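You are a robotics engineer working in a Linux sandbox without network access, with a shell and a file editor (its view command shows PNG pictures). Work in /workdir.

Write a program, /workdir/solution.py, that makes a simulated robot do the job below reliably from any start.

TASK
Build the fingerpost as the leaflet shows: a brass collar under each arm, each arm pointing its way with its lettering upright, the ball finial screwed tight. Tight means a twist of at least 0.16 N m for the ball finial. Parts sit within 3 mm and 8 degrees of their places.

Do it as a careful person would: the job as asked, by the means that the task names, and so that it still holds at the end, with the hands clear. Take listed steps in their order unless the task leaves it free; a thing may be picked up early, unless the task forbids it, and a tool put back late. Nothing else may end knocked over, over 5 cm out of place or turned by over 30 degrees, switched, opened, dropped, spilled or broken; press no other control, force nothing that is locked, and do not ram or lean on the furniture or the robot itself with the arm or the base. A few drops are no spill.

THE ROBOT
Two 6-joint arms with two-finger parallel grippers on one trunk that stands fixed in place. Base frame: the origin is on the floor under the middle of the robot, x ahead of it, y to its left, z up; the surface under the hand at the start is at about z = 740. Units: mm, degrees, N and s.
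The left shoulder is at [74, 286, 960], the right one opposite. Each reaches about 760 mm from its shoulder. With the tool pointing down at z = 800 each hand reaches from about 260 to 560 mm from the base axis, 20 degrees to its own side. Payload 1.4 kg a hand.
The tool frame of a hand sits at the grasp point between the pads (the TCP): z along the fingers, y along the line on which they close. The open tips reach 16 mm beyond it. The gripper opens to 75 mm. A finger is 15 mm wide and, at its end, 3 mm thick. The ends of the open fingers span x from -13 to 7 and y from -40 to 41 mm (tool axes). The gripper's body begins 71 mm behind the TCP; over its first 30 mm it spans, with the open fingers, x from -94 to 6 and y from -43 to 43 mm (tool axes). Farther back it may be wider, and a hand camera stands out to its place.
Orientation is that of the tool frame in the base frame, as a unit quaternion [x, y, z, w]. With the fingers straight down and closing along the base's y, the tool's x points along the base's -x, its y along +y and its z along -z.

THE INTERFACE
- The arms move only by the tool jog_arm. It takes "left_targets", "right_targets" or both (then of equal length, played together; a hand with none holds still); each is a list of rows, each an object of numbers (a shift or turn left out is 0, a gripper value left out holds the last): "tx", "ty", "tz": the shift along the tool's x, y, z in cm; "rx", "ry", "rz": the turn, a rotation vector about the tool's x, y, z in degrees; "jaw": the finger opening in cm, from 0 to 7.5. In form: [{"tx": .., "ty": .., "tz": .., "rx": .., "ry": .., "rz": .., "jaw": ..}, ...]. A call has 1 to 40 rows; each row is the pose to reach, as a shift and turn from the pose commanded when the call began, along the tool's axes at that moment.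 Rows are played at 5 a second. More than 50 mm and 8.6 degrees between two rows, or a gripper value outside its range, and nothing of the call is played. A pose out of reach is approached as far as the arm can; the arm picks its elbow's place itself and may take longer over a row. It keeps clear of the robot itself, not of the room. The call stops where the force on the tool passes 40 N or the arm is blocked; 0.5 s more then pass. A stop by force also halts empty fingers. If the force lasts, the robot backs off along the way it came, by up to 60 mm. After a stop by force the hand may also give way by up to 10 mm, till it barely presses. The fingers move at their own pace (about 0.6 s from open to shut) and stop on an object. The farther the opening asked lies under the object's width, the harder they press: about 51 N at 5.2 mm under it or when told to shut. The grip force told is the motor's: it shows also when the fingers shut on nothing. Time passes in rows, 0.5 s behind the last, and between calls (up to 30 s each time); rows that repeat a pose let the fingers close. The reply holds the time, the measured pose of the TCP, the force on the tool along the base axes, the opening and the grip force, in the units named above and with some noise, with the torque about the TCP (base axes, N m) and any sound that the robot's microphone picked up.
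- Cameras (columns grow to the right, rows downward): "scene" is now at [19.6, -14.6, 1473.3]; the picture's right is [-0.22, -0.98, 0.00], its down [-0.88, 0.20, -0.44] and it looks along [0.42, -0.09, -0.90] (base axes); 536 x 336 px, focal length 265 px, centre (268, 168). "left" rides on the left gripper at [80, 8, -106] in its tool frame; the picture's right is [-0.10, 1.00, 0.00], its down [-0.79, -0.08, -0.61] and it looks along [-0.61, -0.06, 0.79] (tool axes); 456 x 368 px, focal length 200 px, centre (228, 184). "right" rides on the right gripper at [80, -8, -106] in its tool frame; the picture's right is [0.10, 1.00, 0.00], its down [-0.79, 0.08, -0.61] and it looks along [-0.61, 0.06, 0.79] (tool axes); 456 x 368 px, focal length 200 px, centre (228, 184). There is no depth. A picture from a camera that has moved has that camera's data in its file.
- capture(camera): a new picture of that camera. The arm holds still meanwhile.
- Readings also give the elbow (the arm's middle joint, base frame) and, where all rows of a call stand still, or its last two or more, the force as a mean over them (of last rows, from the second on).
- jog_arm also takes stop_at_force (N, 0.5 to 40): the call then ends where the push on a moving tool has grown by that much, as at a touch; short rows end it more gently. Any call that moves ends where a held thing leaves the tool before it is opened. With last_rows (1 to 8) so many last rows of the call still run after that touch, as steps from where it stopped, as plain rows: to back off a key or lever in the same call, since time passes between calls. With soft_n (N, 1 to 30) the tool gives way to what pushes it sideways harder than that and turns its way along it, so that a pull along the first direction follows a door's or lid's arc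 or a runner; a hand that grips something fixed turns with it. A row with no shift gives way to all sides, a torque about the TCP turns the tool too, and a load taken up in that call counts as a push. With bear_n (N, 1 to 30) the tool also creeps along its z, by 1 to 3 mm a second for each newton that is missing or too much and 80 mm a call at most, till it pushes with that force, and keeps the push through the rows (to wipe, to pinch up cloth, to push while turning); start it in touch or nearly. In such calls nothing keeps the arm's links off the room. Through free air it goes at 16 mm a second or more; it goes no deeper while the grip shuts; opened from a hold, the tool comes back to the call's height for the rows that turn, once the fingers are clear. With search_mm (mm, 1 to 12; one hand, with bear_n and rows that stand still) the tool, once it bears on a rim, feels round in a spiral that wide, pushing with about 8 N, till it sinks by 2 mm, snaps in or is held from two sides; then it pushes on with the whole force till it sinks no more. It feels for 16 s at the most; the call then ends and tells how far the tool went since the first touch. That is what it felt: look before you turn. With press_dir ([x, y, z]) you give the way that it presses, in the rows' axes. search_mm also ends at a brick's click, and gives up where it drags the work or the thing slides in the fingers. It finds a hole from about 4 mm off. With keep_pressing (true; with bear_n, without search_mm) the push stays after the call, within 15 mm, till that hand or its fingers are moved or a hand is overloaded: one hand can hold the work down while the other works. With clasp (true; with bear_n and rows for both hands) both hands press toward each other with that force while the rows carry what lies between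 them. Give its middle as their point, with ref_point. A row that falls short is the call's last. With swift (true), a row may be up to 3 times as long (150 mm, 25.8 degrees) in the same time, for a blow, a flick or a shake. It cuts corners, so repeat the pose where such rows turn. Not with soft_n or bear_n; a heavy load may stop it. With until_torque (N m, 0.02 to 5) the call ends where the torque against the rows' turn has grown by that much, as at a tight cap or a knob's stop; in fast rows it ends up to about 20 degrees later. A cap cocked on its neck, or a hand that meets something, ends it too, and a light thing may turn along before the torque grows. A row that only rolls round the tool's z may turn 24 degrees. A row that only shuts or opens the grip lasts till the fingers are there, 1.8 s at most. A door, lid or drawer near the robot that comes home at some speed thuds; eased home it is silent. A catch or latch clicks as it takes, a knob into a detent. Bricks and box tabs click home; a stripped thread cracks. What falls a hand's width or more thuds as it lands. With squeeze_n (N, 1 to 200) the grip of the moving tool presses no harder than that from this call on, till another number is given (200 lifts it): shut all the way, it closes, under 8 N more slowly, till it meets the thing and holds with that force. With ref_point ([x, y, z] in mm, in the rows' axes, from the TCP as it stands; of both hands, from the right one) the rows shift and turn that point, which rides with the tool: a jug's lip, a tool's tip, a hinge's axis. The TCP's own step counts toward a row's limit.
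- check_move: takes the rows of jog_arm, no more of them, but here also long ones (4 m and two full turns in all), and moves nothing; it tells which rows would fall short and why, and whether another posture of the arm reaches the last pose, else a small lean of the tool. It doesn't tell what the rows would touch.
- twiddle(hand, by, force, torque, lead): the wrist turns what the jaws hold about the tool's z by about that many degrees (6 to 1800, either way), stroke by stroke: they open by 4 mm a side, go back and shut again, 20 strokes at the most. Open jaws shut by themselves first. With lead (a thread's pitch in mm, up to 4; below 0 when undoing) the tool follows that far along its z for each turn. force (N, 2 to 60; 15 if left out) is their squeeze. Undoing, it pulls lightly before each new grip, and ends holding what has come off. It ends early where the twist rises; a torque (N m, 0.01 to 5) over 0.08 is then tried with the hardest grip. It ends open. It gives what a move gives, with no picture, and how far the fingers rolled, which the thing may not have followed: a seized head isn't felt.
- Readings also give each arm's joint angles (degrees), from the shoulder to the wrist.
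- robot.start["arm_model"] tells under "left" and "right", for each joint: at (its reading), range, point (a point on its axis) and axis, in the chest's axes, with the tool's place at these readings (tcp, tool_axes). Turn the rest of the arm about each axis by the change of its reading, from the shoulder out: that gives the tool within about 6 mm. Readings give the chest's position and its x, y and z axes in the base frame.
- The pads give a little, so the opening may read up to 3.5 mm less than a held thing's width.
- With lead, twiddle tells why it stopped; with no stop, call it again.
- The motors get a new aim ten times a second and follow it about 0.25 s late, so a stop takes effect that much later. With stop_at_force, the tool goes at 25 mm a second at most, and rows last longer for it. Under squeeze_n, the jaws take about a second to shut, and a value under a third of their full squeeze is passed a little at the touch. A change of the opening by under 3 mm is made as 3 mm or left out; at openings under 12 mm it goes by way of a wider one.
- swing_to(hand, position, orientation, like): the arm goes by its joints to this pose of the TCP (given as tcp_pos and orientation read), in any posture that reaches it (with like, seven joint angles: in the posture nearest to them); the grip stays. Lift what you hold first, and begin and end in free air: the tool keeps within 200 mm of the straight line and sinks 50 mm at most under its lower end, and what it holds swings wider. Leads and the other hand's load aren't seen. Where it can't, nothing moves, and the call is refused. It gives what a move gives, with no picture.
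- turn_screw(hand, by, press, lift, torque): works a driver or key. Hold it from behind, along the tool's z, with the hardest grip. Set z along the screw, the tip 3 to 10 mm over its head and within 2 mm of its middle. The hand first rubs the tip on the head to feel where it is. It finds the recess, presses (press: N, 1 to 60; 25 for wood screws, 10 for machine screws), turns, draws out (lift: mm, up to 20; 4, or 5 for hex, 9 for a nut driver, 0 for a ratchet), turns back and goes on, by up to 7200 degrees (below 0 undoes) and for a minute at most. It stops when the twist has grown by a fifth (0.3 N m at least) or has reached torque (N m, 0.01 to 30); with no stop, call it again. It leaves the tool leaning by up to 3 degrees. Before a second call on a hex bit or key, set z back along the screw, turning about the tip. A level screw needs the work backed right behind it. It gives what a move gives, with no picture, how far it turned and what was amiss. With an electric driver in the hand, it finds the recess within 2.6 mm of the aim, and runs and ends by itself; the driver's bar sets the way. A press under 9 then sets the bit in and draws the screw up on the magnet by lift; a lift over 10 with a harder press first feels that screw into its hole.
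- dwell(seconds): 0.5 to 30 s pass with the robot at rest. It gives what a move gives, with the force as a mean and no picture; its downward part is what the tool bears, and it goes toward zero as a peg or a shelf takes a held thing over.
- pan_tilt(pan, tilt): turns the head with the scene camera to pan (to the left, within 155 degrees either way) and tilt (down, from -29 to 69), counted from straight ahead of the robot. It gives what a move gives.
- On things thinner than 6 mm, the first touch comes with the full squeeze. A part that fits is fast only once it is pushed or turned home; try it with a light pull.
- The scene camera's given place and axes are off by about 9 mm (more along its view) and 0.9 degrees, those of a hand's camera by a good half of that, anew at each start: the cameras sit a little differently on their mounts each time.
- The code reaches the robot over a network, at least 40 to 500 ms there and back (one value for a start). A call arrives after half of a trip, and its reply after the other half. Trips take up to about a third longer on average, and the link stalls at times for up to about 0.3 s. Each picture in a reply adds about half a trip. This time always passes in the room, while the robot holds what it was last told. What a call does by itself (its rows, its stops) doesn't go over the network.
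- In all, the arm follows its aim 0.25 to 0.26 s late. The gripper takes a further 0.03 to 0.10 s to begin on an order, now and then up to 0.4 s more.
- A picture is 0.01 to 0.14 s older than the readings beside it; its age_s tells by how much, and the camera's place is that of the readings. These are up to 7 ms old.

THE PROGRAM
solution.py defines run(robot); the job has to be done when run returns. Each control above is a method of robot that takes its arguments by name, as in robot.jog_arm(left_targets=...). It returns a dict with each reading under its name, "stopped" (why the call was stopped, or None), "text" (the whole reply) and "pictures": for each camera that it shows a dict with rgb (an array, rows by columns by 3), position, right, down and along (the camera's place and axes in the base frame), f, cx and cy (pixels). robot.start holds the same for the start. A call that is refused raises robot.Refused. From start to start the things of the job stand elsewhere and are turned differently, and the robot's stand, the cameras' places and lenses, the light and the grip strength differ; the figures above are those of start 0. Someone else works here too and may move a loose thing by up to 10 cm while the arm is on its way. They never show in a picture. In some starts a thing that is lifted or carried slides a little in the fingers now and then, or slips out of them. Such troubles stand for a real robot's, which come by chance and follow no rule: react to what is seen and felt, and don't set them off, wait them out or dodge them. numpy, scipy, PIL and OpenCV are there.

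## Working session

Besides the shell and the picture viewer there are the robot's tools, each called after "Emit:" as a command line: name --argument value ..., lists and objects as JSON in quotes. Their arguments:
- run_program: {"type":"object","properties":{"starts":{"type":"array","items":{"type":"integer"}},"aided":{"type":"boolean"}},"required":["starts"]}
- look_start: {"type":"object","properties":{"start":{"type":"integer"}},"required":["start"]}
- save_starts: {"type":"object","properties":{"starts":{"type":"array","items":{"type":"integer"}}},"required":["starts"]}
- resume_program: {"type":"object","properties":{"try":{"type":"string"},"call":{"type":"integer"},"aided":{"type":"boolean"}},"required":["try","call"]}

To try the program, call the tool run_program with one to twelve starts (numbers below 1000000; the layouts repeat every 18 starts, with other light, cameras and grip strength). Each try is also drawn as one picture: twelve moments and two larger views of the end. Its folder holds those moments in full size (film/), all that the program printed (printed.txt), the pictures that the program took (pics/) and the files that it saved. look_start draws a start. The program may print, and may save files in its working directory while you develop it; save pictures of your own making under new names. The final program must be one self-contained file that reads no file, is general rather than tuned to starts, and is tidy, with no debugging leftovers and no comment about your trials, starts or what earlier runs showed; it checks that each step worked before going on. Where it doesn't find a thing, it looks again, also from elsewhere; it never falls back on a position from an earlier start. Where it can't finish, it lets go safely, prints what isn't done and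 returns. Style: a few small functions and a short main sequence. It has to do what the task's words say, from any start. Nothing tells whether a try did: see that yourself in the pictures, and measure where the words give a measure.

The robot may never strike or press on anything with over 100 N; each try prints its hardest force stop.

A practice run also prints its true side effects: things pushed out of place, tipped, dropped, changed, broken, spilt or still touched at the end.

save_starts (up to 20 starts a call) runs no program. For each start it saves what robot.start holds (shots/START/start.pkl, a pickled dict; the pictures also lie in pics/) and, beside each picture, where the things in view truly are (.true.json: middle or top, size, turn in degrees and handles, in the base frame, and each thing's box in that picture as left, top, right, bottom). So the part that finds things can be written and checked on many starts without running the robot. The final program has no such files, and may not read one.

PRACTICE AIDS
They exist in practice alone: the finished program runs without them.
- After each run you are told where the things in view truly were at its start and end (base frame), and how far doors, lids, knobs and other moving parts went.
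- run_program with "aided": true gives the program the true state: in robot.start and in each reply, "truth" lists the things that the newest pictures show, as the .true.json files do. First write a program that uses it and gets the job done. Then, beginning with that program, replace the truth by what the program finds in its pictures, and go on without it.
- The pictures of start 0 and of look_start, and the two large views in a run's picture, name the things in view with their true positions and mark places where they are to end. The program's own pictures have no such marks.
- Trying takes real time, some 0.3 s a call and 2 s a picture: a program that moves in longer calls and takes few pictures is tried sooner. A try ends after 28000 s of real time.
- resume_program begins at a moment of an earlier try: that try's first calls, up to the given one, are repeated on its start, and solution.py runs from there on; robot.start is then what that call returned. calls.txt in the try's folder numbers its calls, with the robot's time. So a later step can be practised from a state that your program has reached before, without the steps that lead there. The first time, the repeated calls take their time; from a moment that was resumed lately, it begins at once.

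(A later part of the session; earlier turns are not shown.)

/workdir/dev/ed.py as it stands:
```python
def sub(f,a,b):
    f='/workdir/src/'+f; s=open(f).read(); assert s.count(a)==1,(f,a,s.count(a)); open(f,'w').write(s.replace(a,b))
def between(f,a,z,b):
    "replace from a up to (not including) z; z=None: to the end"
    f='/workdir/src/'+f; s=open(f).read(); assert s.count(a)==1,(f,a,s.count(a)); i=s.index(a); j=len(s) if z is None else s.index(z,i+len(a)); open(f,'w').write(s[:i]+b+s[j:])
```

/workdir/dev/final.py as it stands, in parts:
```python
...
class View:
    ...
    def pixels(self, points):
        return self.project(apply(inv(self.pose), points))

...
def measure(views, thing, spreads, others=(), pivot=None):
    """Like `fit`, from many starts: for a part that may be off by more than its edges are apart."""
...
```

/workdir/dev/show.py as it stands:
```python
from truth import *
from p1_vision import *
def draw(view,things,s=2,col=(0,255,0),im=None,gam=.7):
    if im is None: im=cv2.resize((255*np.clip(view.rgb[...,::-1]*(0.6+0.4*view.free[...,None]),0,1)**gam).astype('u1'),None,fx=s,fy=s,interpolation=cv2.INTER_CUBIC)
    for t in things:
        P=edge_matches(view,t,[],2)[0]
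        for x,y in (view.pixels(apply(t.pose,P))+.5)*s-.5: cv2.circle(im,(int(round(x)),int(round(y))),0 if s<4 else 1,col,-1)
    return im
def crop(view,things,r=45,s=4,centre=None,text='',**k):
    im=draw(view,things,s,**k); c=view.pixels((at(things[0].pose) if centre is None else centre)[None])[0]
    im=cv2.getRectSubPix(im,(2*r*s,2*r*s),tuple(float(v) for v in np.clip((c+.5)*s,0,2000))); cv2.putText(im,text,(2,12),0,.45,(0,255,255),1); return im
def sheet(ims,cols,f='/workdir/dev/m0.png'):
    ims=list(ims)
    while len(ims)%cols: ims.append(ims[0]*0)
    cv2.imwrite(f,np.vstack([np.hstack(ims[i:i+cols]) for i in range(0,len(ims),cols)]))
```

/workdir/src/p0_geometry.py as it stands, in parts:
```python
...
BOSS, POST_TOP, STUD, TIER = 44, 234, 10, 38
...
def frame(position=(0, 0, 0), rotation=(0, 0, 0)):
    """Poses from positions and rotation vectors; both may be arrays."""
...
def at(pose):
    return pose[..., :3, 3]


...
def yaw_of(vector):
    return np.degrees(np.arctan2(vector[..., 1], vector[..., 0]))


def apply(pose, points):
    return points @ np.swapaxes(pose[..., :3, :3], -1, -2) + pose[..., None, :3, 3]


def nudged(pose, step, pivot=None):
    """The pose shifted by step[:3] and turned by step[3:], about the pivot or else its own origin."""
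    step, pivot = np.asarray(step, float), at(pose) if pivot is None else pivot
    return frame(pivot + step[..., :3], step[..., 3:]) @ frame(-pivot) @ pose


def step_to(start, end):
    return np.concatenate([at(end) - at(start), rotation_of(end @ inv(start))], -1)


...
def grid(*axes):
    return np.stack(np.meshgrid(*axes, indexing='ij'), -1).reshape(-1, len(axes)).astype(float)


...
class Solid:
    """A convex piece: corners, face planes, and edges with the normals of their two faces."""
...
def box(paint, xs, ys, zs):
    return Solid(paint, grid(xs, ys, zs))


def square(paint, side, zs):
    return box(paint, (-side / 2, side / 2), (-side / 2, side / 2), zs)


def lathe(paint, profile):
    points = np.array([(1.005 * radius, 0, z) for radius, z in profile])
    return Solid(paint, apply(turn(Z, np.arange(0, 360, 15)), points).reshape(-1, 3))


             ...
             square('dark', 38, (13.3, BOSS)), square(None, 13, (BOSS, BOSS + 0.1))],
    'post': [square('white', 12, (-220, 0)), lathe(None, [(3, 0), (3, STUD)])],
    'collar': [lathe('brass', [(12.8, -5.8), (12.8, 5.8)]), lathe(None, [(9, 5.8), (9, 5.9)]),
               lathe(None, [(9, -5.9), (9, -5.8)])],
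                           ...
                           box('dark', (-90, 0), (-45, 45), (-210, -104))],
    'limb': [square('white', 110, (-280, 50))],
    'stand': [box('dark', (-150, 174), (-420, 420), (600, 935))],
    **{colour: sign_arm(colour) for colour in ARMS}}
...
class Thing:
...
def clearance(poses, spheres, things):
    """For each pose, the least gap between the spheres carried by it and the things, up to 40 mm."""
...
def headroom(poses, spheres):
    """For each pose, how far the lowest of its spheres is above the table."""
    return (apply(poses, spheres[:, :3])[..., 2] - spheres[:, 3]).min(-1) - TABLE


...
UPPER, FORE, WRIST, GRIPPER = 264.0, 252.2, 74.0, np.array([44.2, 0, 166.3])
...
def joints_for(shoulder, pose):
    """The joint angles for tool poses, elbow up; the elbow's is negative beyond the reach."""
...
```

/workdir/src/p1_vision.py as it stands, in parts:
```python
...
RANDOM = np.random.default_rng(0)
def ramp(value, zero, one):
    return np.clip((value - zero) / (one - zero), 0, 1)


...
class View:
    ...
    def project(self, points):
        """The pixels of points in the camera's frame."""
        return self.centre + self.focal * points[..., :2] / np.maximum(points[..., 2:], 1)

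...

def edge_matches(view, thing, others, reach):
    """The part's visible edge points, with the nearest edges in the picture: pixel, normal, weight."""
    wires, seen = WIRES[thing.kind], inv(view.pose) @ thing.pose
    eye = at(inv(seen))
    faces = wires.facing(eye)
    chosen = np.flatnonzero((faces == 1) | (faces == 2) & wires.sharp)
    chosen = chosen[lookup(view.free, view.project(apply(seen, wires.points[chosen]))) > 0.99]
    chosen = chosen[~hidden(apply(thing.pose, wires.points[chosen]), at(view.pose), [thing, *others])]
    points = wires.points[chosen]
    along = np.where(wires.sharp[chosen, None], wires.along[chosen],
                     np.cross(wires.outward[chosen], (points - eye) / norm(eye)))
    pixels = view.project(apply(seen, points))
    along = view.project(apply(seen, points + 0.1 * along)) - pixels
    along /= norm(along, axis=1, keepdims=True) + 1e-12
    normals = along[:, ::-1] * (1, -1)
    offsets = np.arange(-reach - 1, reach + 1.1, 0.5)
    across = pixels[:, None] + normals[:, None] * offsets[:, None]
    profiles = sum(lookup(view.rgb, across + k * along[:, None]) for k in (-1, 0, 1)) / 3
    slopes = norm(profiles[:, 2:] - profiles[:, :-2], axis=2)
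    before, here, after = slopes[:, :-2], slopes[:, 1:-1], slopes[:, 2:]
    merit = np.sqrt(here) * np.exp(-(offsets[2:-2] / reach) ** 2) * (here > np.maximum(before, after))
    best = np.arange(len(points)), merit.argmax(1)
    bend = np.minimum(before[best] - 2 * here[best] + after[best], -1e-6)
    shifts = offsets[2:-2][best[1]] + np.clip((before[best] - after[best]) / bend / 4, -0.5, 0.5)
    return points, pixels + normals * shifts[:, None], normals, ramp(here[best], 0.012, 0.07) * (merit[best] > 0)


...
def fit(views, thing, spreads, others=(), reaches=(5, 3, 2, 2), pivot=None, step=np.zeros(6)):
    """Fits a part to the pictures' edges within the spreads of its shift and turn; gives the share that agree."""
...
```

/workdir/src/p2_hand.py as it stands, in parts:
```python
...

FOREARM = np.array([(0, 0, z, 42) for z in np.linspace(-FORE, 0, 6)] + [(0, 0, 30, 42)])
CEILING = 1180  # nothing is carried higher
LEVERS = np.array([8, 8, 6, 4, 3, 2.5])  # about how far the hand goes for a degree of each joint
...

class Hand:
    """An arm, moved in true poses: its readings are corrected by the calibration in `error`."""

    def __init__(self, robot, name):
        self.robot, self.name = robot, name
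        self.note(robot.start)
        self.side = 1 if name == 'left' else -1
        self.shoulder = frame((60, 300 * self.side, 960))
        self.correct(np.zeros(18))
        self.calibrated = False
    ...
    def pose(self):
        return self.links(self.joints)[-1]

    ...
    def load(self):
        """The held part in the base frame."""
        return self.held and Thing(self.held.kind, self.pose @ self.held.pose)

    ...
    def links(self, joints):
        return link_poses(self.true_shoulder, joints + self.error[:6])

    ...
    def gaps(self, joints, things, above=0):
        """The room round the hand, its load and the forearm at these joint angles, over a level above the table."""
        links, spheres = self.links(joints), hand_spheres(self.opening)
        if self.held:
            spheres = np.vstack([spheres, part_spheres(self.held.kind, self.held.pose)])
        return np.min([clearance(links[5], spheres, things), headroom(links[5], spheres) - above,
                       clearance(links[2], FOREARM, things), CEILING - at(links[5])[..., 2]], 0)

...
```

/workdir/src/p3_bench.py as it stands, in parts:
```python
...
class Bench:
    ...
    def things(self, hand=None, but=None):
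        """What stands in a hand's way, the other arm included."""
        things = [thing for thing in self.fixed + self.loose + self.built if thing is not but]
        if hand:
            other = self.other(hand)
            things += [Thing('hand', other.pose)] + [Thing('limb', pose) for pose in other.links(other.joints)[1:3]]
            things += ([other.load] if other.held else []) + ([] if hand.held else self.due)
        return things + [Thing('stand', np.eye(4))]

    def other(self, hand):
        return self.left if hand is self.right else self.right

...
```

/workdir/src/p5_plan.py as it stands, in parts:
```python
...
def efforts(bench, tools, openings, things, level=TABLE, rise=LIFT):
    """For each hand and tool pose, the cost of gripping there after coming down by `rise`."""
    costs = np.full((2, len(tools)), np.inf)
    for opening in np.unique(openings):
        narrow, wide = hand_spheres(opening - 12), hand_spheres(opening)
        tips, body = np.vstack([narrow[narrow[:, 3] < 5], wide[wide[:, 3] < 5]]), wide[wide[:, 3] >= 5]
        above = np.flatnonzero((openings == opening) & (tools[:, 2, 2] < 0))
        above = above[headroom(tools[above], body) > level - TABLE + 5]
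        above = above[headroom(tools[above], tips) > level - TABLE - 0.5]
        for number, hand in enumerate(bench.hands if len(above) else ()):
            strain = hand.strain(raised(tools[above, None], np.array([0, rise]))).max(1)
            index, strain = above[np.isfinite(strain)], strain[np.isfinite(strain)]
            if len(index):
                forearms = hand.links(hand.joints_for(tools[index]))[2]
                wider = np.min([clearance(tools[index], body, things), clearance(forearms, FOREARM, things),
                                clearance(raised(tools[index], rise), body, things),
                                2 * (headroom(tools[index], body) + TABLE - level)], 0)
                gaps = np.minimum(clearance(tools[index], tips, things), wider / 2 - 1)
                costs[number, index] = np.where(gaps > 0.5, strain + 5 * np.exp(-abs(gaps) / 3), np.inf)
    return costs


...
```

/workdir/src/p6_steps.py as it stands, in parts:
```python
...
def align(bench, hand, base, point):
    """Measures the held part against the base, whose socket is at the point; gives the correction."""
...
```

View /workdir/dev/m0.png

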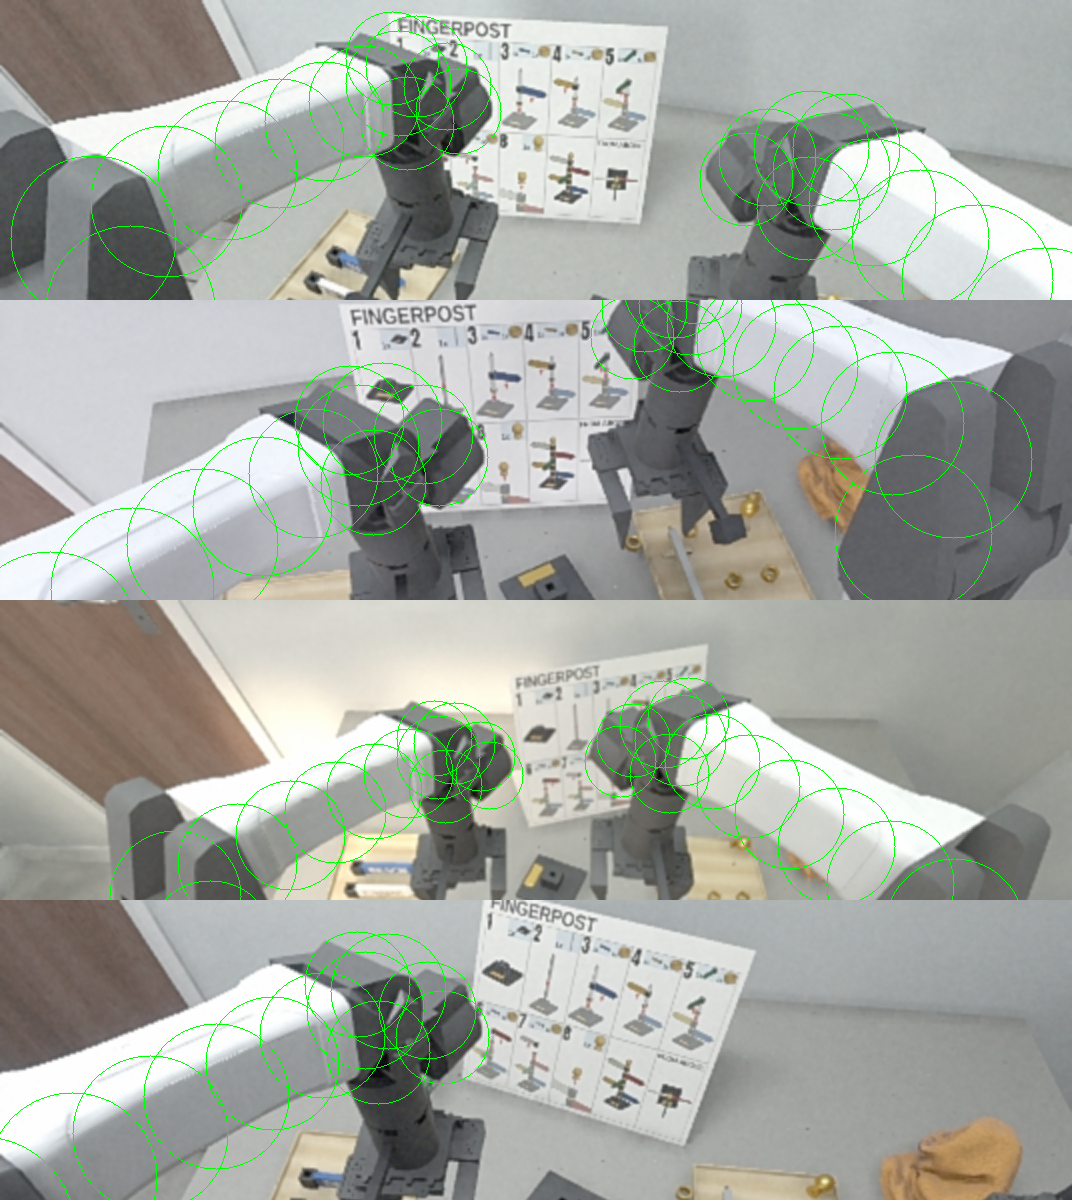

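```bash
cd /workdir/dev && export OMP_NUM_THREADS=1 && cat > e1.py <<'E'
from ed import *
sub('p0_geometry.py',"""    'limb': [square('white', 110, (-280, 50))],
""","""    'limb': [Solid('white', np.vstack([grid((-50, 45), (-50, 50), [40]), grid((-110, 50), (-55, 55), [-290])]))],
    'wrist': [box('dark', (-108, 40), (-42, 42), (-110, 38))],
""")
sub('p2_hand.py',"""FOREARM = np.array([(0, 0, z, 42) for z in np.linspace(-FORE, 0, 6)] + [(0, 0, 30, 42)])
""","""FOREARM_SPHERES = np.array([(0.2 * z, 0, z, 42) for z in np.linspace(-240, 0, 7)])
WRIST_SPHERES = np.array([(-72, 0, 0, 40), (-60, 0, -35, 38), (-25, 0, -74, 42), (0, 0, -37, 38)])
""")
sub('p2_hand.py',"""class Hand:
""","""def arm_gaps(links, things, above=0):
    \"\"\"The room round the forearm and the wrist, over a level above the table.\"\"\"
    return np.min([clearance(links[2], FOREARM_SPHERES, things), clearance(links[3], WRIST_SPHERES, things),
                   headroom(links[3], WRIST_SPHERES) - above], 0)


class Hand:
""")
sub('p2_hand.py',"""        \"\"\"The room round the hand, its load and the forearm at these joint angles, over a level above the table.\"\"\"""",
"""        \"\"\"The room round the arm, the hand and its load at these joint angles, over a level above the table.\"\"\"""")
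sub('p2_hand.py',"clearance(links[2], FOREARM, things), CEILING","arm_gaps(links, things, above), CEILING")
sub('p3_bench.py',"""            things += [Thing('hand', other.pose)] + [Thing('limb', pose) for pose in other.links(other.joints)[1:3]]
""","""            links = other.links(other.joints)
            things += [Thing(kind, links[i]) for i, kind in ((1, 'limb'), (2, 'limb'), (3, 'wrist'), (5, 'hand'))]
""")
sub('p5_plan.py',"""                forearms = hand.links(hand.joints_for(tools[index]))[2]
                wider = np.min([clearance(tools[index], body, things), clearance(forearms, FOREARM, things),
""","""                links = hand.links(hand.joints_for(tools[index]))
                wider = np.min([clearance(tools[index], body, things), arm_gaps(links, things, 5),
""")
E
python e1.py; grep -n "FOREARM" ../src/*.py
cat > t3.py <<'E'
from pic import *
import time
fs=sorted(glob.glob('/workdir/runs/032*/d/*align.pkl')+glob.glob('/workdir/runs/026*/d/*align.pkl'))
print(len(fs))
rng=np.random.default_rng(1); res=[]
for f in fs:
    d=load(f); base,part,point=d['base'],d['part'],d['point']
    others=[t for t in d['built'] if t.kind!=base.kind or norm(at(t.pose)-at(base.pose))>1]
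    for k,v in enumerate(d['views']):
        def m(sp,off=np.zeros(3)):
            s=Thing(base.kind,frame(off)@base.pose); sh=measure([v],s,sp,others+[part],point+off)
            return sh,v.pixels(apply(s.pose@inv(base.pose),point[None]))[0]
        a=m([3.5,3.5,2,.7,.7,3]); b=m([8,8,4,.7,.7,3])
        off=rng.normal(0,1,3)*(1,1,.3); off*=12/norm(off)
        c=m([3.5,3.5,2,.7,.7,3],off); e=m([8,8,4,.7,.7,3],off)
        r=[a[0],b[0],norm(b[1]-a[1]),c[0],norm(c[1]-a[1]),e[0],norm(e[1]-a[1])]; res.append(r)
        if r[2]>2 or r[6]>2: print(f[14:],k,base.kind,np.round(r,2).tolist(),flush=True)
r=np.array(res); print(len(r),(r[:,2]>2).mean(),(r[:,4]>2).mean(),(r[:,6]>2).mean())
E
time python t3.py
```

```text
../src/p2_hand.py:4:FOREARM_SPHERES = np.array([(0.2 * z, 0, z, 42) for z in np.linspace(-240, 0, 7)])
../src/p2_hand.py:20:    return np.min([clearance(links[2], FOREARM_SPHERES, things), clearance(links[3], WRIST_SPHERES, things),
76
026_start0/d/0146_align.pkl 0 post [0.8, 0.44, 14.04, 0.71, 4.55, 0.42, 32.6]
026_start0/d/0220_align.pkl 0 post [0.81, 0.79, 6.45, 0.46, 14.96, 0.44, 14.13]
026_start0/d/0220_align.pkl 1 post [0.9, 0.89, 0.07, 0.53, 14.38, 0.81, 6.76]
026_start0/d/0254_align.pkl 1 post [0.82, 0.81, 2.72, 0.69, 2.86, 0.79, 3.02]
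026_start0/d/0289_align.pkl 0 post [0.81, 0.78, 1.55, 0.8, 0.18, 0.72, 10.93]
026_start0/d/0289_align.pkl 1 post [0.85, 0.84, 0.1, 0.4, 14.97, 0.41, 14.89]
026_start0/d/0328_align.pkl 0 post [0.81, 0.82, 0.05, 0.64, 4.45, 0.75, 4.17]
026_start0/d/0328_align.pkl 1 post [0.89, 0.88, 0.06, 0.77, 7.45, 0.73, 14.6]
026_start0/d/0364_align.pkl 0 post [0.76, 0.66, 5.11, 0.47, 28.24, 0.74, 3.36]
026_start0/d/0364_align.pkl 1 post [0.84, 0.85, 0.11, 0.48, 10.71, 0.46, 10.25]
026_start0/d/0402_align.pkl 0 post [0.75, 0.74, 0.04, 0.38, 19.79, 0.7, 2.43]
026_start0/d/0437_align.pkl 0 post [0.69, 0.69, 0.06, 0.34, 24.7, 0.33, 24.77]
026_start0/d/0437_align.pkl 1 post [0.83, 0.72, 2.97, 0.38, 15.91, 0.39, 29.53]
026_start16/d/0135_align.pkl 0 post [0.83, 0.83, 0.04, 0.78, 0.93, 0.55, 8.55]
026_start16/d/0135_align.pkl 1 post [0.91, 0.92, 0.25, 0.49, 16.53, 0.85, 14.48]
026_start16/d/0189_align.pkl 0 post [0.82, 0.8, 1.95, 0.74, 0.41, 0.58, 16.66]
026_start16/d/0189_align.pkl 1 post [0.9, 0.9, 0.01, 0.43, 16.49, 0.86, 3.31]
026_start16/d/0222_align.pkl 0 post [0.81, 0.79, 0.11, 0.71, 16.49, 0.74, 16.23]
026_start16/d/0222_align.pkl 1 post [0.9, 0.9, 0.05, 0.63, 10.89, 0.86, 3.57]
026_start16/d/0297_align.pkl 0 post [0.75, 0.75, 2.23, 0.29, 11.71, 0.36, 13.78]
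026_start16/d/0297_align.pkl 1 post [0.87, 0.87, 0.25, 0.78, 12.2, 0.61, 15.59]
026_start16/d/0352_align.pkl 0 post [0.84, 0.84, 0.12, 0.68, 17.27, 0.69, 17.66]
026_start16/d/0352_align.pkl 1 post [0.86, 0.86, 0.02, 0.81, 3.3, 0.86, 3.2]
026_start16/d/0391_align.pkl 0 post [0.75, 0.74, 1.02, 0.63, 1.64, 0.61, 12.78]
026_start16/d/0391_align.pkl 1 post [0.92, 0.9, 0.03, 0.82, 4.11, 0.85, 4.06]
026_start3/d/0124_align.pkl 1 post [0.87, 0.88, 0.18, 0.67, 15.07, 0.81, 3.48]
026_start3/d/0158_align.pkl 1 post [0.92, 0.92, 0.03, 0.95, 7.14, 0.95, 7.13]
026_start3/d/0197_align.pkl 1 post [0.75, 0.71, 1.02, 0.72, 2.46, 0.76, 3.52]
026_start3/d/0202_align.pkl 1 post [0.75, 0.8, 4.08, 0.74, 3.85, 0.8, 4.06]
026_start3/d/0254_align.pkl 0 post [0.85, 0.87, 2.07, 0.73, 10.74, 0.78, 10.44]
026_start3/d/0254_align.pkl 1 post [0.86, 0.87, 0.03, 0.55, 14.86, 0.69, 12.58]
026_start3/d/0291_align.pkl 0 post [0.77, 0.78, 0.19, 0.37, 9.07, 0.76, 2.45]
026_start3/d/0291_align.pkl 1 post [0.89, 0.86, 2.89, 0.37, 5.16, 0.9, 9.79]
026_start3/d/0297_align.pkl 0 post [0.8, 0.87, 2.65, 0.61, 4.07, 0.84, 3.03]
026_start3/d/0297_align.pkl 1 post [0.86, 0.85, 3.43, 0.68, 8.59, 0.47, 25.67]
026_start3/d/0355_align.pkl 0 post [0.77, 0.77, 3.09, 0.62, 0.65, 0.75, 0.25]
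026_start3/d/0355_align.pkl 1 post [0.75, 0.81, 12.41, 0.61, 20.27, 0.71, 6.8]
026_start3/d/0370_align.pkl 1 post [0.83, 0.57, 16.92, 0.8, 1.94, 0.86, 0.22]
026_start3/d/0375_align.pkl 0 post [0.67, 0.67, 0.18, 0.57, 7.99, 0.63, 16.96]
026_start3/d/0375_align.pkl 1 post [0.78, 0.87, 0.9, 0.79, 1.97, 0.81, 15.84]
026_start3/d/0410_align.pkl 1 post [0.85, 0.85, 0.29, 0.39, 8.04, 0.68, 9.63]
026_start3/d/0444_align.pkl 0 post [0.58, 0.51, 1.89, 0.52, 3.15, 0.6, 2.33]
026_start3/d/0444_align.pkl 1 post [0.82, 0.8, 0.22, -0.0, 9.52, 0.61, 5.69]
026_start3/d/0480_align.pkl 0 post [0.71, 0.68, 1.53, 0.43, 15.43, 0.64, 2.06]
026_start3/d/0480_align.pkl 1 post [0.85, 0.85, 9.5, 0.73, 5.59, 0.84, 0.28]
026_start3/d/0485_align.pkl 1 post [0.75, 0.8, 3.74, 0.4, 16.03, 0.47, 22.68]
026_start3/d/0517_align.pkl 0 post [0.54, 0.44, 29.76, 0.46, 9.82, 0.47, 29.77]
026_start3/d/0523_align.pkl 0 post [0.78, 0.75, 0.67, 0.37, 18.48, 0.45, 12.22]
026_start3/d/0523_align.pkl 1 post [0.75, 0.69, 2.95, 0.35, 11.64, 0.72, 0.2]
026_start3/d/0581_align.pkl 1 white [0.91, 0.91, 0.02, 0.41, 18.83, 0.41, 18.81]
026_start5/d/0197_align.pkl 0 post [0.66, 0.68, 0.22, 0.58, 3.58, 0.61, 2.32]
026_start5/d/0197_align.pkl 1 post [0.89, 0.89, 0.03, 0.48, 16.44, 0.83, 2.75]
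026_start5/d/0231_align.pkl 1 post [-0.0, 0.38, 14.05, 0.37, 19.45, 0.46, 12.95]
032_start16/d/0128_align.pkl 1 foot [0.15, 0.15, 19.4, 0.15, 13.23, 0.16, 37.55]
032_start16/d/0237_align.pkl 0 post [0.86, 0.86, 0.1, 0.73, 10.68, 0.35, 10.99]
032_start16/d/0237_align.pkl 1 post [0.89, 0.89, 0.07, 0.86, 0.32, 0.81, 2.0]
032_start16/d/0303_align.pkl 1 post [0.63, 0.82, 1.11, 0.41, 20.86, 0.7, 18.24]
032_start16/d/0319_align.pkl 0 post [0.75, 0.75, 0.24, 0.59, 11.72, 0.69, 12.36]
032_start16/d/0319_align.pkl 1 post [0.34, 0.83, 18.32, 0.32, 10.59, 0.39, 13.73]
032_start16/d/0335_align.pkl 0 post [0.83, 0.81, 0.21, 0.68, 0.62, 0.32, 55.69]
032_start16/d/0335_align.pkl 1 post [0.82, 0.84, 3.32, 0.51, 20.57, 0.51, 20.27]
032_start16/d/0385_align.pkl 0 post [0.7, 0.78, 0.18, 0.44, 19.82, 0.76, 2.58]
032_start16/d/0385_align.pkl 1 post [0.58, 0.78, 7.1, 0.76, 10.77, 0.79, 10.68]
032_start16/d/0392_align.pkl 1 post [0.4, 0.83, 18.21, 0.83, 18.28, 0.86, 17.45]
032_start16/d/0408_align.pkl 0 post [0.76, 0.69, 0.13, 0.55, 4.99, 0.7, 2.86]
032_start16/d/0408_align.pkl 1 post [0.49, 0.69, 22.27, 0.8, 18.15, 0.82, 17.71]
032_start16/d/0449_align.pkl 0 post [0.83, 0.82, 0.39, 0.77, 2.88, 0.72, 10.51]
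032_start16/d/0467_align.pkl 0 post [0.83, 0.82, 0.96, 0.83, 1.92, 0.84, 2.15]
032_start16/d/0508_align.pkl 0 post [0.22, 0.72, 17.44, 0.23, 17.05, 0.23, 18.66]
032_start16/d/0508_align.pkl 1 post [0.78, 0.78, 0.14, 0.46, 11.97, 0.51, 13.01]
032_start16/d/0565_align.pkl 1 post [0.81, 0.82, 0.07, 0.41, 13.46, 0.71, 4.92]
032_start16/d/0623_align.pkl 0 post [0.74, 0.77, 0.47, 0.28, 16.42, 0.35, 14.79]
032_start16/d/0623_align.pkl 1 post [0.85, 0.85, 0.07, 0.8, 0.12, 0.76, 3.72]
032_start16/d/0691_align.pkl 0 post [0.76, 0.74, 0.15, 0.69, 0.42, 0.7, 3.12]
032_start16/d/0707_align.pkl 0 post [0.73, 0.62, 6.5, 0.62, 1.51, 0.69, 0.63]
032_start16/d/0707_align.pkl 1 post [0.78, 0.8, 1.71, 0.73, 9.38, 0.77, 8.59]
032_start16/d/0748_align.pkl 1 post [0.81, 0.81, 0.04, 0.75, 0.45, 0.76, 6.63]
032_start5/d/0169_align.pkl 1 post [0.83, 0.83, 0.03, 0.79, 5.57, 0.79, 14.99]
032_start5/d/0210_align.pkl 0 post [0.9, 0.89, 1.1, 0.82, 1.77, 0.43, 5.81]
032_start5/d/0251_align.pkl 1 post [0.89, 0.87, 3.09, 0.78, 13.67, 0.85, 3.15]
032_start5/d/0313_align.pkl 0 post [0.8, 0.84, 0.1, 0.73, 12.25, 0.76, 8.3]
032_start5/d/0313_align.pkl 1 post [0.91, 0.89, 0.21, 0.57, 7.86, 0.68, 12.51]
032_start5/d/0330_align.pkl 0 post [0.85, 0.88, 0.84, 0.8, 0.38, 0.82, 2.54]
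032_start5/d/0330_align.pkl 1 post [0.87, 0.86, 2.61, 0.52, 20.69, 0.8, 6.33]
032_start5/d/0371_align.pkl 1 post [0.85, 0.85, 0.11, 0.49, 17.2, 0.73, 15.45]
032_start5/d/0386_align.pkl 1 post [0.91, 0.91, 0.02, 0.46, 4.87, 0.42, 20.47]
032_start5/d/0453_align.pkl 0 post [0.74, 0.74, 3.94, 0.55, 7.44, 0.7, 3.81]
032_start5/d/0453_align.pkl 1 post [0.81, 0.8, 0.33, 0.51, 5.87, 0.75, 7.54]
032_start5/d/0493_align.pkl 0 post [0.72, 0.71, 0.08, 0.7, 0.23, 0.69, 7.64]
032_start5/d/0493_align.pkl 1 post [0.88, 0.9, 0.02, 0.83, 4.22, 0.81, 4.28]
032_start5/d/0556_align.pkl 0 post [0.79, 0.8, 0.15, 0.6, 0.62, 0.58, 9.26]
032_start5/d/0556_align.pkl 1 post [0.78, 0.75, 0.06, 0.61, 3.13, 0.44, 14.18]
032_start5/d/0637_align.pkl 0 post [0.54, 0.69, 13.32, 0.6, 0.99, 0.65, 4.33]
032_start5/d/0637_align.pkl 1 post [0.76, 0.77, 0.02, 0.79, 13.35, 0.75, 10.13]
152 0.20394736842105263 0.6578947368421053 0.5855263157894737
real	3m35.640s
user	3m35.194s
sys	0m0.187s
```

```bash
cd /workdir/dev && export OMP_NUM_THREADS=1 && cat > e1.py <<'E'
from ed import *
sub('p1_vision.py','''def edge_matches(view, thing, others, reach):
    """The part's visible edge points, with the nearest edges in the picture: pixel, normal, weight."""
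''','''def visible_edges(view, thing, others):
    """The part's edge points that are in sight, with their pixels and the edges' directions in the picture."""
''')
sub('p1_vision.py','''    along /= norm(along, axis=1, keepdims=True) + 1e-12
''','''    return points, pixels, along / (norm(along, axis=1, keepdims=True) + 1e-12)


def edge_matches(view, thing, others, reach):
    """The part's visible edge points, with the nearest edges in the picture: pixel, normal, weight."""
    points, pixels, along = visible_edges(view, thing, others)
''')
E
python e1.py
cat > m2.py <<'E'
from p1_vision import *
def edge_maps(view):
    if 'edges' not in view.shades:
        east, south = (cv2.Sobel(view.rgb, -1, *order, scale=1/8) for order in ((1, 0), (0, 1)))
        ways = np.radians(np.arange(0, 180, 22.5))
        slopes = np.array([norm(south * np.cos(w) - east * np.sin(w), axis=2) for w in ways])
        maps = ramp(slopes - np.roll(slopes, 4, 0), 0.002, P['hi']) * view.free
        view.shades['edges'] = np.float32([cv2.GaussianBlur(m, (0, 0), P['blur']) - P['sur']*cv2.GaussianBlur(m, (0, 0), 5) for m in maps])
    return view.shades['edges']
def support(view, thing, others, poses, pivot):
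    points, _, along = visible_edges(view, thing, others)
    maps=edge_maps(view)
    ways = np.int32(np.round(yaw_of(along) / 22.5)) % 8
    w = 1/(1+(norm(apply(thing.pose, points)-pivot,axis=1)/P['near'])**2)
    u = np.clip(np.int32(view.project(apply(inv(view.pose)@poses, points))+.5), 0, np.array(maps.shape[:0:-1])-1)
    return maps[ways, u[...,1], u[...,0]] @ w / (w.sum()+1)
P=dict(hi=.03,blur=1.0,sur=.7,near=40,n=3000,wide=1.8,k=6,pen=.003,ws=1.0)
def measure2(views, thing, spreads, others=(), pivot=None):
    pivot = at(thing.pose) if pivot is None else pivot
    steps = RANDOM.normal(0, 1, (P['n'], 6)) * spreads * np.repeat([P['wide'], .5],3)
    poses = nudged(thing.pose, steps, pivot)
    looks = sum(support(view, thing, others, poses, pivot) for view in views)
    px = np.hstack([v.pixels(pivot+steps[:,:3]) for v in views])
    starts=[np.zeros(6)]
    for _ in range(P['k']):
        b=looks.argmax(); starts.append(steps[b]); looks[norm(px-px[b],axis=1)<3]=-9
    results = []
    for step in starts:
        rival = Thing(thing.kind, thing.pose)
        share = fit(views, rival, np.array(spreads)*np.repeat([P['wide'],1],3), others, (3, 2, 2, 1.5), pivot, step)
        moved = step_to(frame(pivot), rival.pose @ inv(thing.pose) @ frame(pivot))
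        sup=np.mean([support(view, rival, others, rival.pose[None], pivot)[0] for view in views])
        results.append((share + P['ws']*sup - P['pen'] * np.sum((moved / spreads) ** 2), share, rival.pose))
    _, share, thing.pose = max(results, key=lambda result: result[0])
    return share
E
cat > t3.py <<'E'
from pic import *
from m2 import *
import time,sys
for a in sys.argv[1:]: k,v=a.split('='); P[k]=eval(v)
fs=sorted(glob.glob('/workdir/runs/032*/d/*align.pkl')+glob.glob('/workdir/runs/026*/d/*align.pkl'))
rng=np.random.default_rng(1); res=[]; ims=[]; t0=time.time()
for f in fs:
    d=load(f); base,part,point=d['base'],d['part'],d['point']
    others=[t for t in d['built'] if t.kind!=base.kind or norm(at(t.pose)-at(base.pose))>1]
    for k,v in enumerate(d['views']):
        def m(off=np.zeros(3)):
            s=Thing(base.kind,frame(off)@base.pose); sh=measure2([v],s,[3.5,3.5,2,.7,.7,3],others+[part],point+off)
            return sh,v.pixels(apply(s.pose@inv(base.pose),point[None]))[0],s
        a=m()
        off=rng.normal(0,1,3)*(1,1,.3); off*=10/norm(off)
        c=m(off)
        r=[a[0],c[0],norm(c[1]-a[1])]; res.append(r)
        if r[2]>2: 
            im=draw(v,[a[2]],4); im=draw(v,[c[2]],4,col=(0,0,255),im=im); ims.append(crop(v,[],30,4,point,text='%s %.2f %.2f %.0f'%(f[-14:-10],*r),im=im))
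r=np.array(res); print(P,len(r),'bad',(r[:,2]>2).mean(),(r[:,2]>5).mean(),'low',(r[:,0]<.55).sum(),(time.time()-t0)/len(r)/2)
sheet(ims[:30],6)
E
python t3.py
```

```text
{'hi': 0.03, 'blur': 1.0, 'sur': 0.7, 'near': 40, 'n': 3000, 'wide': 1.8, 'k': 6, 'pen': 0.003, 'ws': 1.0} 152 bad 0.125 0.03289473684210526 low 2 0.331981466004723
```

View /workdir/dev/m0.png

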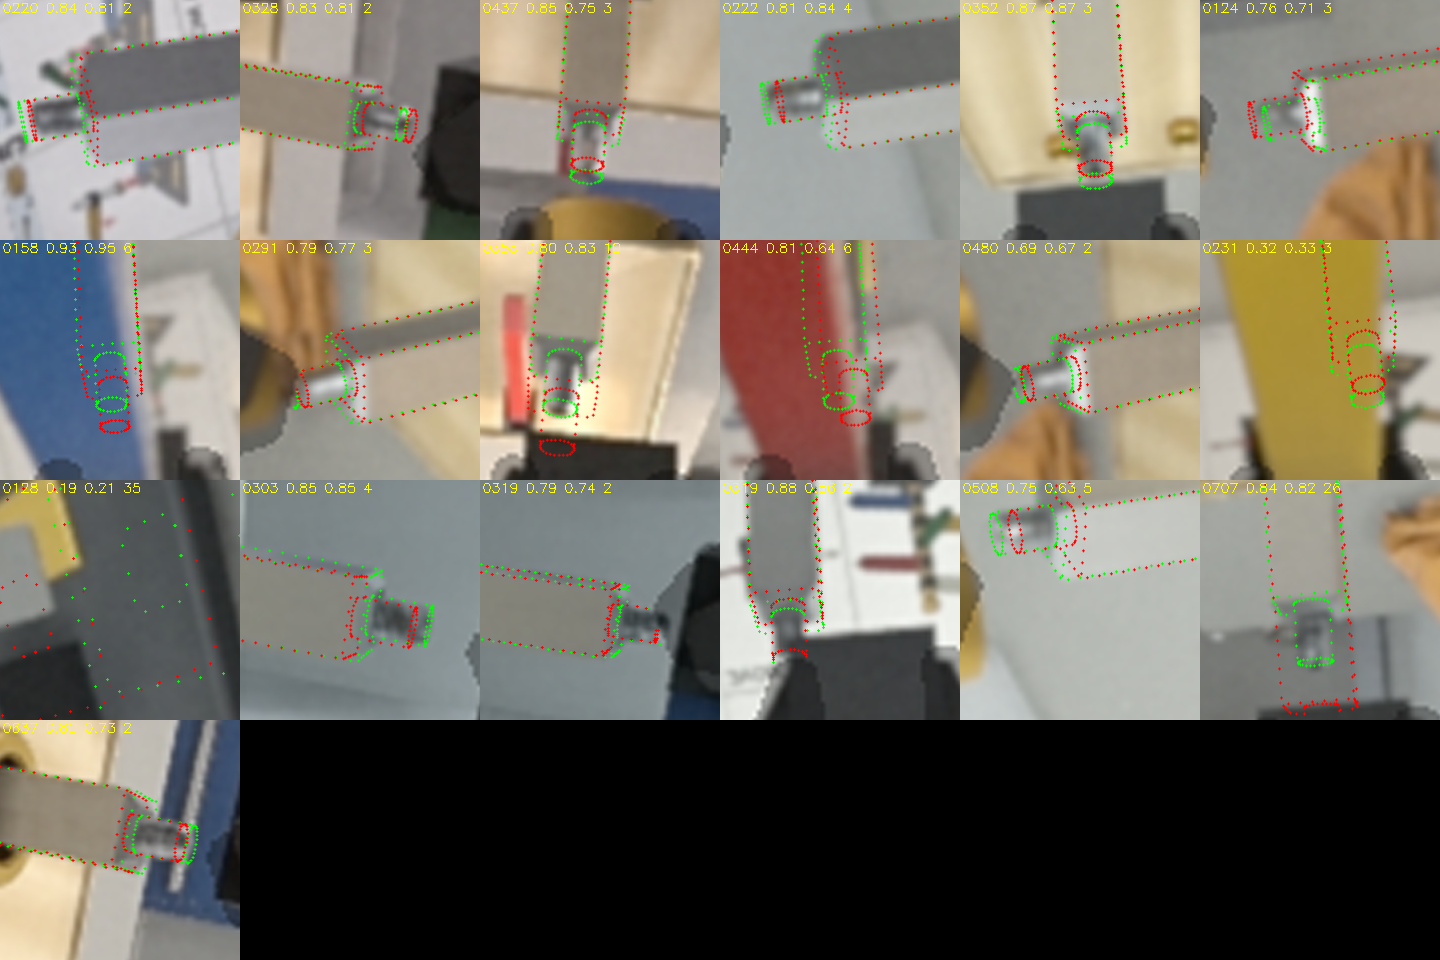

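```bash
cd /workdir/dev && export OMP_NUM_THREADS=1 && cat > t4.py <<'E'
from pic import *
from m2 import *
fs=sorted(glob.glob('/workdir/runs/032*/d/*align.pkl')+glob.glob('/workdir/runs/026*/d/*align.pkl'))
ims=[]
for f in fs[::3]:
    d=load(f); base,part,point=d['base'],d['part'],d['point']
    if base.kind!='post': continue
    v=d['views'][0]
    s=Thing(base.kind,base.pose); sh=measure2([v],s,[3.5,3.5,2,.7,.7,3],[part],point)
    if sh<.75: continue
    # rectified patch: plane through the axis, facing the camera; 12 px/mm
    e=at(v.pose)-at(s.pose); n=np.cross(Z,e); n/=norm(n); up=np.cross(e/norm(e),n)
    g=grid(np.arange(16,-12,-.1),np.arange(-12,12,.1)); Pn=at(s.pose)+g[:,:1]*up+g[:,1:]*n
    im=cv2.remap(v.rgb,np.float32(v.pixels(Pn).reshape(280,240,2)),None,cv2.INTER_CUBIC)
    im=(255*np.clip((im[...,::-1]-im.min())/np.ptp(im),0,1)).astype('u1').copy()
    Q=apply(s.pose,edge_matches(v,s,[],2)[0])-at(s.pose)
    for q in Q:
        cv2.circle(im,(int((q@n+12)*10),int((16-q@up)*10)),1,(0,255,0),-1)
    cv2.putText(im,'%.0f'%np.degrees(np.arcsin(e[2]/norm(e))),(2,12),0,.45,(0,255,255),1)
    ims.append(im)
sheet(ims[:18],6)
E
python t4.py
```

```text
(no output)
```

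View /workdir/dev/m0.png

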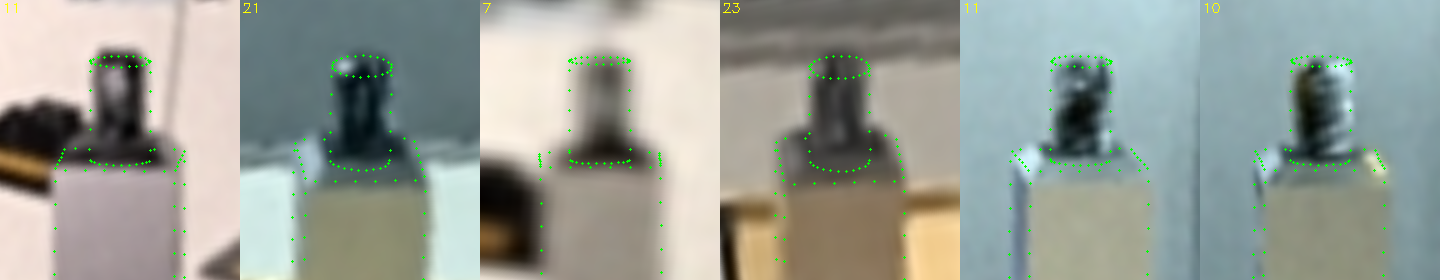

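```bash
cd /workdir/dev && export OMP_NUM_THREADS=1 && cat > e1.py <<'E'
from ed import *
sub('p0_geometry.py',"""    'post': [square('white', 12, (-220, 0)), lathe(None, [(3, 0), (3, STUD)])],
""","""    'post': [Solid('white', np.vstack([grid((-6, 6), (-6, 6), (-220, -2)), grid((-4, 4), (-4, 4), [0])])),
             lathe(None, [(2.8, 0), (2.8, STUD)])],
""")
E
python e1.py; sed -i 's/fs\[::3\]/fs[::2]/' t4.py; (python t3.py > o1.txt; cp m0.png m1.png) & (python t3.py blur=0.8 near=25 ws=1.5 k=8 > o2.txt) ; wait; cat o1.txt o2.txt; python t4.py
```

```text
{'hi': 0.03, 'blur': 1.0, 'sur': 0.7, 'near': 40, 'n': 3000, 'wide': 1.8, 'k': 6, 'pen': 0.003, 'ws': 1.0} 152 bad 0.07236842105263158 0.039473684210526314 low 2 0.3295523492913497
{'hi': 0.03, 'blur': 0.8, 'sur': 0.7, 'near': 25, 'n': 3000, 'wide': 1.8, 'k': 8, 'pen': 0.003, 'ws': 1.5} 152 bad 0.07894736842105263 0.039473684210526314 low 2 0.3662616712482352
```

View /workdir/dev/m0.png

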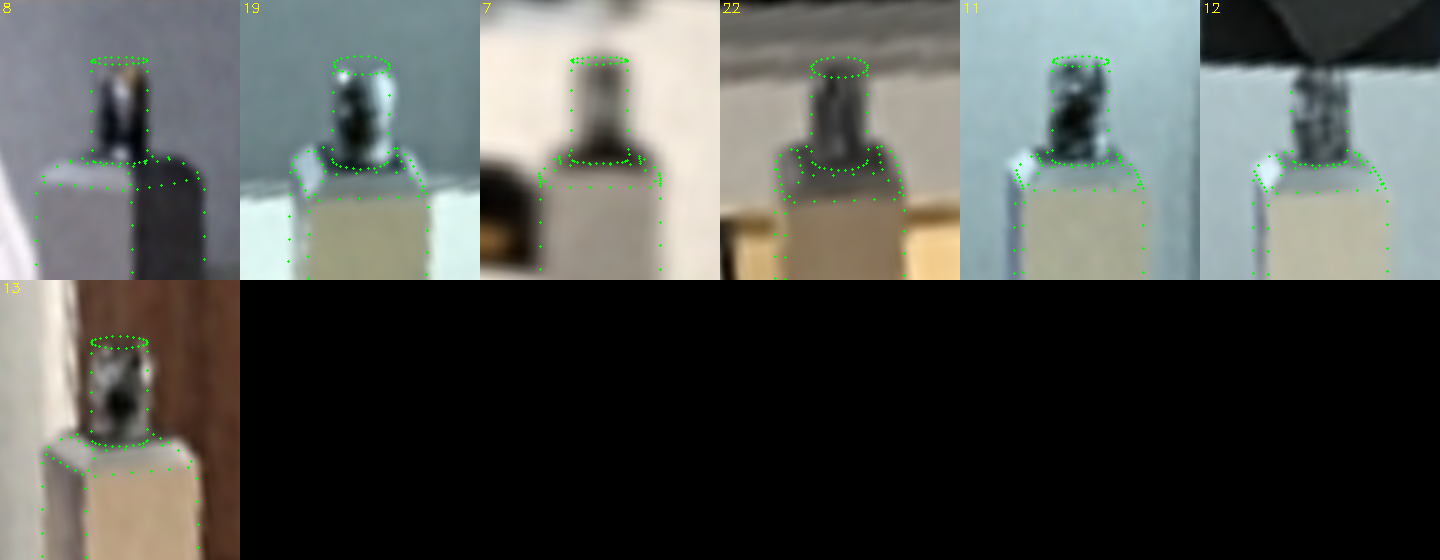

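```bash
cd /workdir/dev && export OMP_NUM_THREADS=1 && cat > t5.py <<'E'
from pic import *
from m2 import *
import time,sys
M=measure if sys.argv[1]=='old' else measure2
for a in sys.argv[2:]: k,v=a.split('='); P[k]=eval(v)
rng=np.random.default_rng(1)
def tr(d,t):
    c=[u for u in d['truth'] if u.kind==t.kind]
    return min(c,key=lambda u:norm(u.middle-t.middle)) if c else None
res=[]
for f in sorted(glob.glob('/workdir/runs/032*/d/*align.pkl')+glob.glob('/workdir/runs/026*[03]/d/*align.pkl')):
    d=load(f); base,part,point=d['base'],d['part'],d['point']; V=d['views']
    others=[t for t in d['built'] if t.kind!=base.kind or norm(at(t.pose)-at(base.pose))>1]
    ok=True
    for v in V:
        s=Thing(base.kind,base.pose); ok&=measure2([v],s,[3.5,3.5,2,.7,.7,3],others+[part],point)>.5
        v.pose=frame(point-apply(s.pose@inv(base.pose),point[None])[0])@v.pose
    tp,tb=tr(d,part),tr(d,base)
    if not ok or tp is None or tb is None: continue
    r=[]
    for mag in (0,1):
        o=rng.normal(0,1,(2,3)); o/=norm(o,axis=1,keepdims=True)
        p=Thing(part.kind,nudged(part.pose,np.r_[o[0]*8,o[1]*5]*mag,point+22*Z))
        sh=M(V,p,[4,4,3,2.5,2.5,2.5],d['built'],point+22*Z)
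        e=(p.middle-base.middle)-(tp.middle-tb.middle) if part.kind not in ARMS else (at(p.pose)-base.middle)-(at(tp.pose)-tb.middle)
        r+=[sh,norm(e)]
    res.append(r)
    if max(r[1],r[3])>4.5: print(f[14:],part.kind,np.round(r,2).tolist())
r=np.array(res); print(sys.argv,'align',len(r),np.median(r,0).round(2).tolist(),(r[:,1]>4.5).sum(),(r[:,3]>4.5).sum())
res=[]
for f in sorted(glob.glob('/workdir/runs/032*/d/*pregrasp.pkl')+glob.glob('/workdir/runs/026*[03]/d/*pregrasp.pkl')):
    d=load(f); t,v=d['thing'],d['view']; r=[]
    pivot=at(v.pose@frame((0,0,150))); 
    P_=apply(t.pose,WIRES[t.kind].points); pivot=P_[norm(P_-pivot,axis=1).argmin()]
    for mag in (0,1):
        o=rng.normal(0,1,2); o/=norm(o)
        p=Thing(t.kind,nudged(t.pose,np.r_[o*9,0,0,0,3]*mag,pivot))
        sh=M([v],p,[3.5,3.5,1,.5,.5,2],[],pivot); r+=[sh,norm(apply(p.pose@inv(t.pose),pivot[None])[0]-pivot)]
    res.append(r)
    if max(r[1],r[3])>2.5: print(f[14:],t.kind,np.round(r,2).tolist())
r=np.array(res); print(sys.argv,'pregrasp',len(r),np.median(r,0).round(2).tolist(),(r[:,1]>2.5).sum(),(r[:,3]>2.5).sum())
E
python t5.py old > o1.txt & python t5.py new > o2.txt; wait; cat o1.txt o2.txt
```

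```text
026_start0/d/0328_align.pkl green [0.79, 3.95, 0.67, 6.77]
026_start3/d/0291_align.pkl collar [0.88, 2.79, 0.7, 6.24]
026_start3/d/0370_align.pkl green [0.74, 10.62, 0.59, 10.74]
026_start3/d/0444_align.pkl red [0.71, 7.89, 0.6, 9.28]
026_start3/d/0517_align.pkl white [0.76, 3.69, 0.58, 5.21]
032_start16/d/0193_align.pkl post [0.83, 1.88, 0.62, 4.83]
032_start16/d/0319_align.pkl blue [0.55, 11.93, 0.49, 17.04]
032_start16/d/0335_align.pkl blue [0.85, 2.19, 0.43, 12.78]
032_start16/d/0385_align.pkl collar [0.8, 1.59, 0.49, 8.03]
032_start16/d/0508_align.pkl collar [0.86, 3.87, 0.76, 8.92]
032_start16/d/0707_align.pkl green [0.84, 2.89, 0.83, 6.43]
032_start5/d/0125_align.pkl post [0.81, 2.38, 0.44, 5.08]
032_start5/d/0330_align.pkl yellow [0.9, 4.45, 0.87, 4.73]
['t5.py', 'old'] align 62 [0.86, 1.81, 0.79, 2.01] 3 13
032_start16/d/0175_pregrasp.pkl post [0.98, 0.36, 0.93, 8.58]
032_start16/d/0818_pregrasp.pkl red [0.74, 1.42, 0.65, 6.27]
032_start5/d/0519_pregrasp.pkl red [0.85, 0.14, 0.83, 3.26]
['t5.py', 'old'] pregrasp 63 [0.92, 0.22, 0.88, 0.86] 0 3
026_start0/d/0110_align.pkl post [0.95, 3.09, 0.7, 4.61]
026_start0/d/0328_align.pkl green [0.82, 4.07, 0.81, 4.76]
026_start3/d/0444_align.pkl red [0.7, 10.9, 0.39, 11.04]
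032_start16/d/0319_align.pkl blue [0.91, 1.36, 0.65, 10.32]
032_start16/d/0385_align.pkl collar [0.71, 2.08, 0.75, 5.13]
032_start16/d/0707_align.pkl green [0.8, 6.17, 0.86, 3.69]
032_start5/d/0330_align.pkl yellow [0.91, 5.01, 0.72, 5.61]
032_start5/d/0453_align.pkl green [0.8, 0.73, 0.81, 5.36]
['t5.py', 'new'] align 62 [0.86, 1.71, 0.85, 2.08] 3 7
026_start0/d/0276_pregrasp.pkl collar [0.85, 3.05, 0.86, 2.48]
026_start0/d/0349_pregrasp.pkl collar [0.9, 2.31, 0.88, 3.15]
026_start0/d/0424_pregrasp.pkl collar [0.86, 3.36, 0.86, 3.05]
032_start16/d/0818_pregrasp.pkl red [0.77, 2.1, 0.7, 3.0]
032_start5/d/0435_pregrasp.pkl green [0.94, 2.39, 0.89, 2.72]
032_start5/d/0519_pregrasp.pkl red [0.83, 1.35, 0.83, 6.17]
['t5.py', 'new'] pregrasp 63 [0.92, 0.42, 0.92, 0.67] 2 5
```

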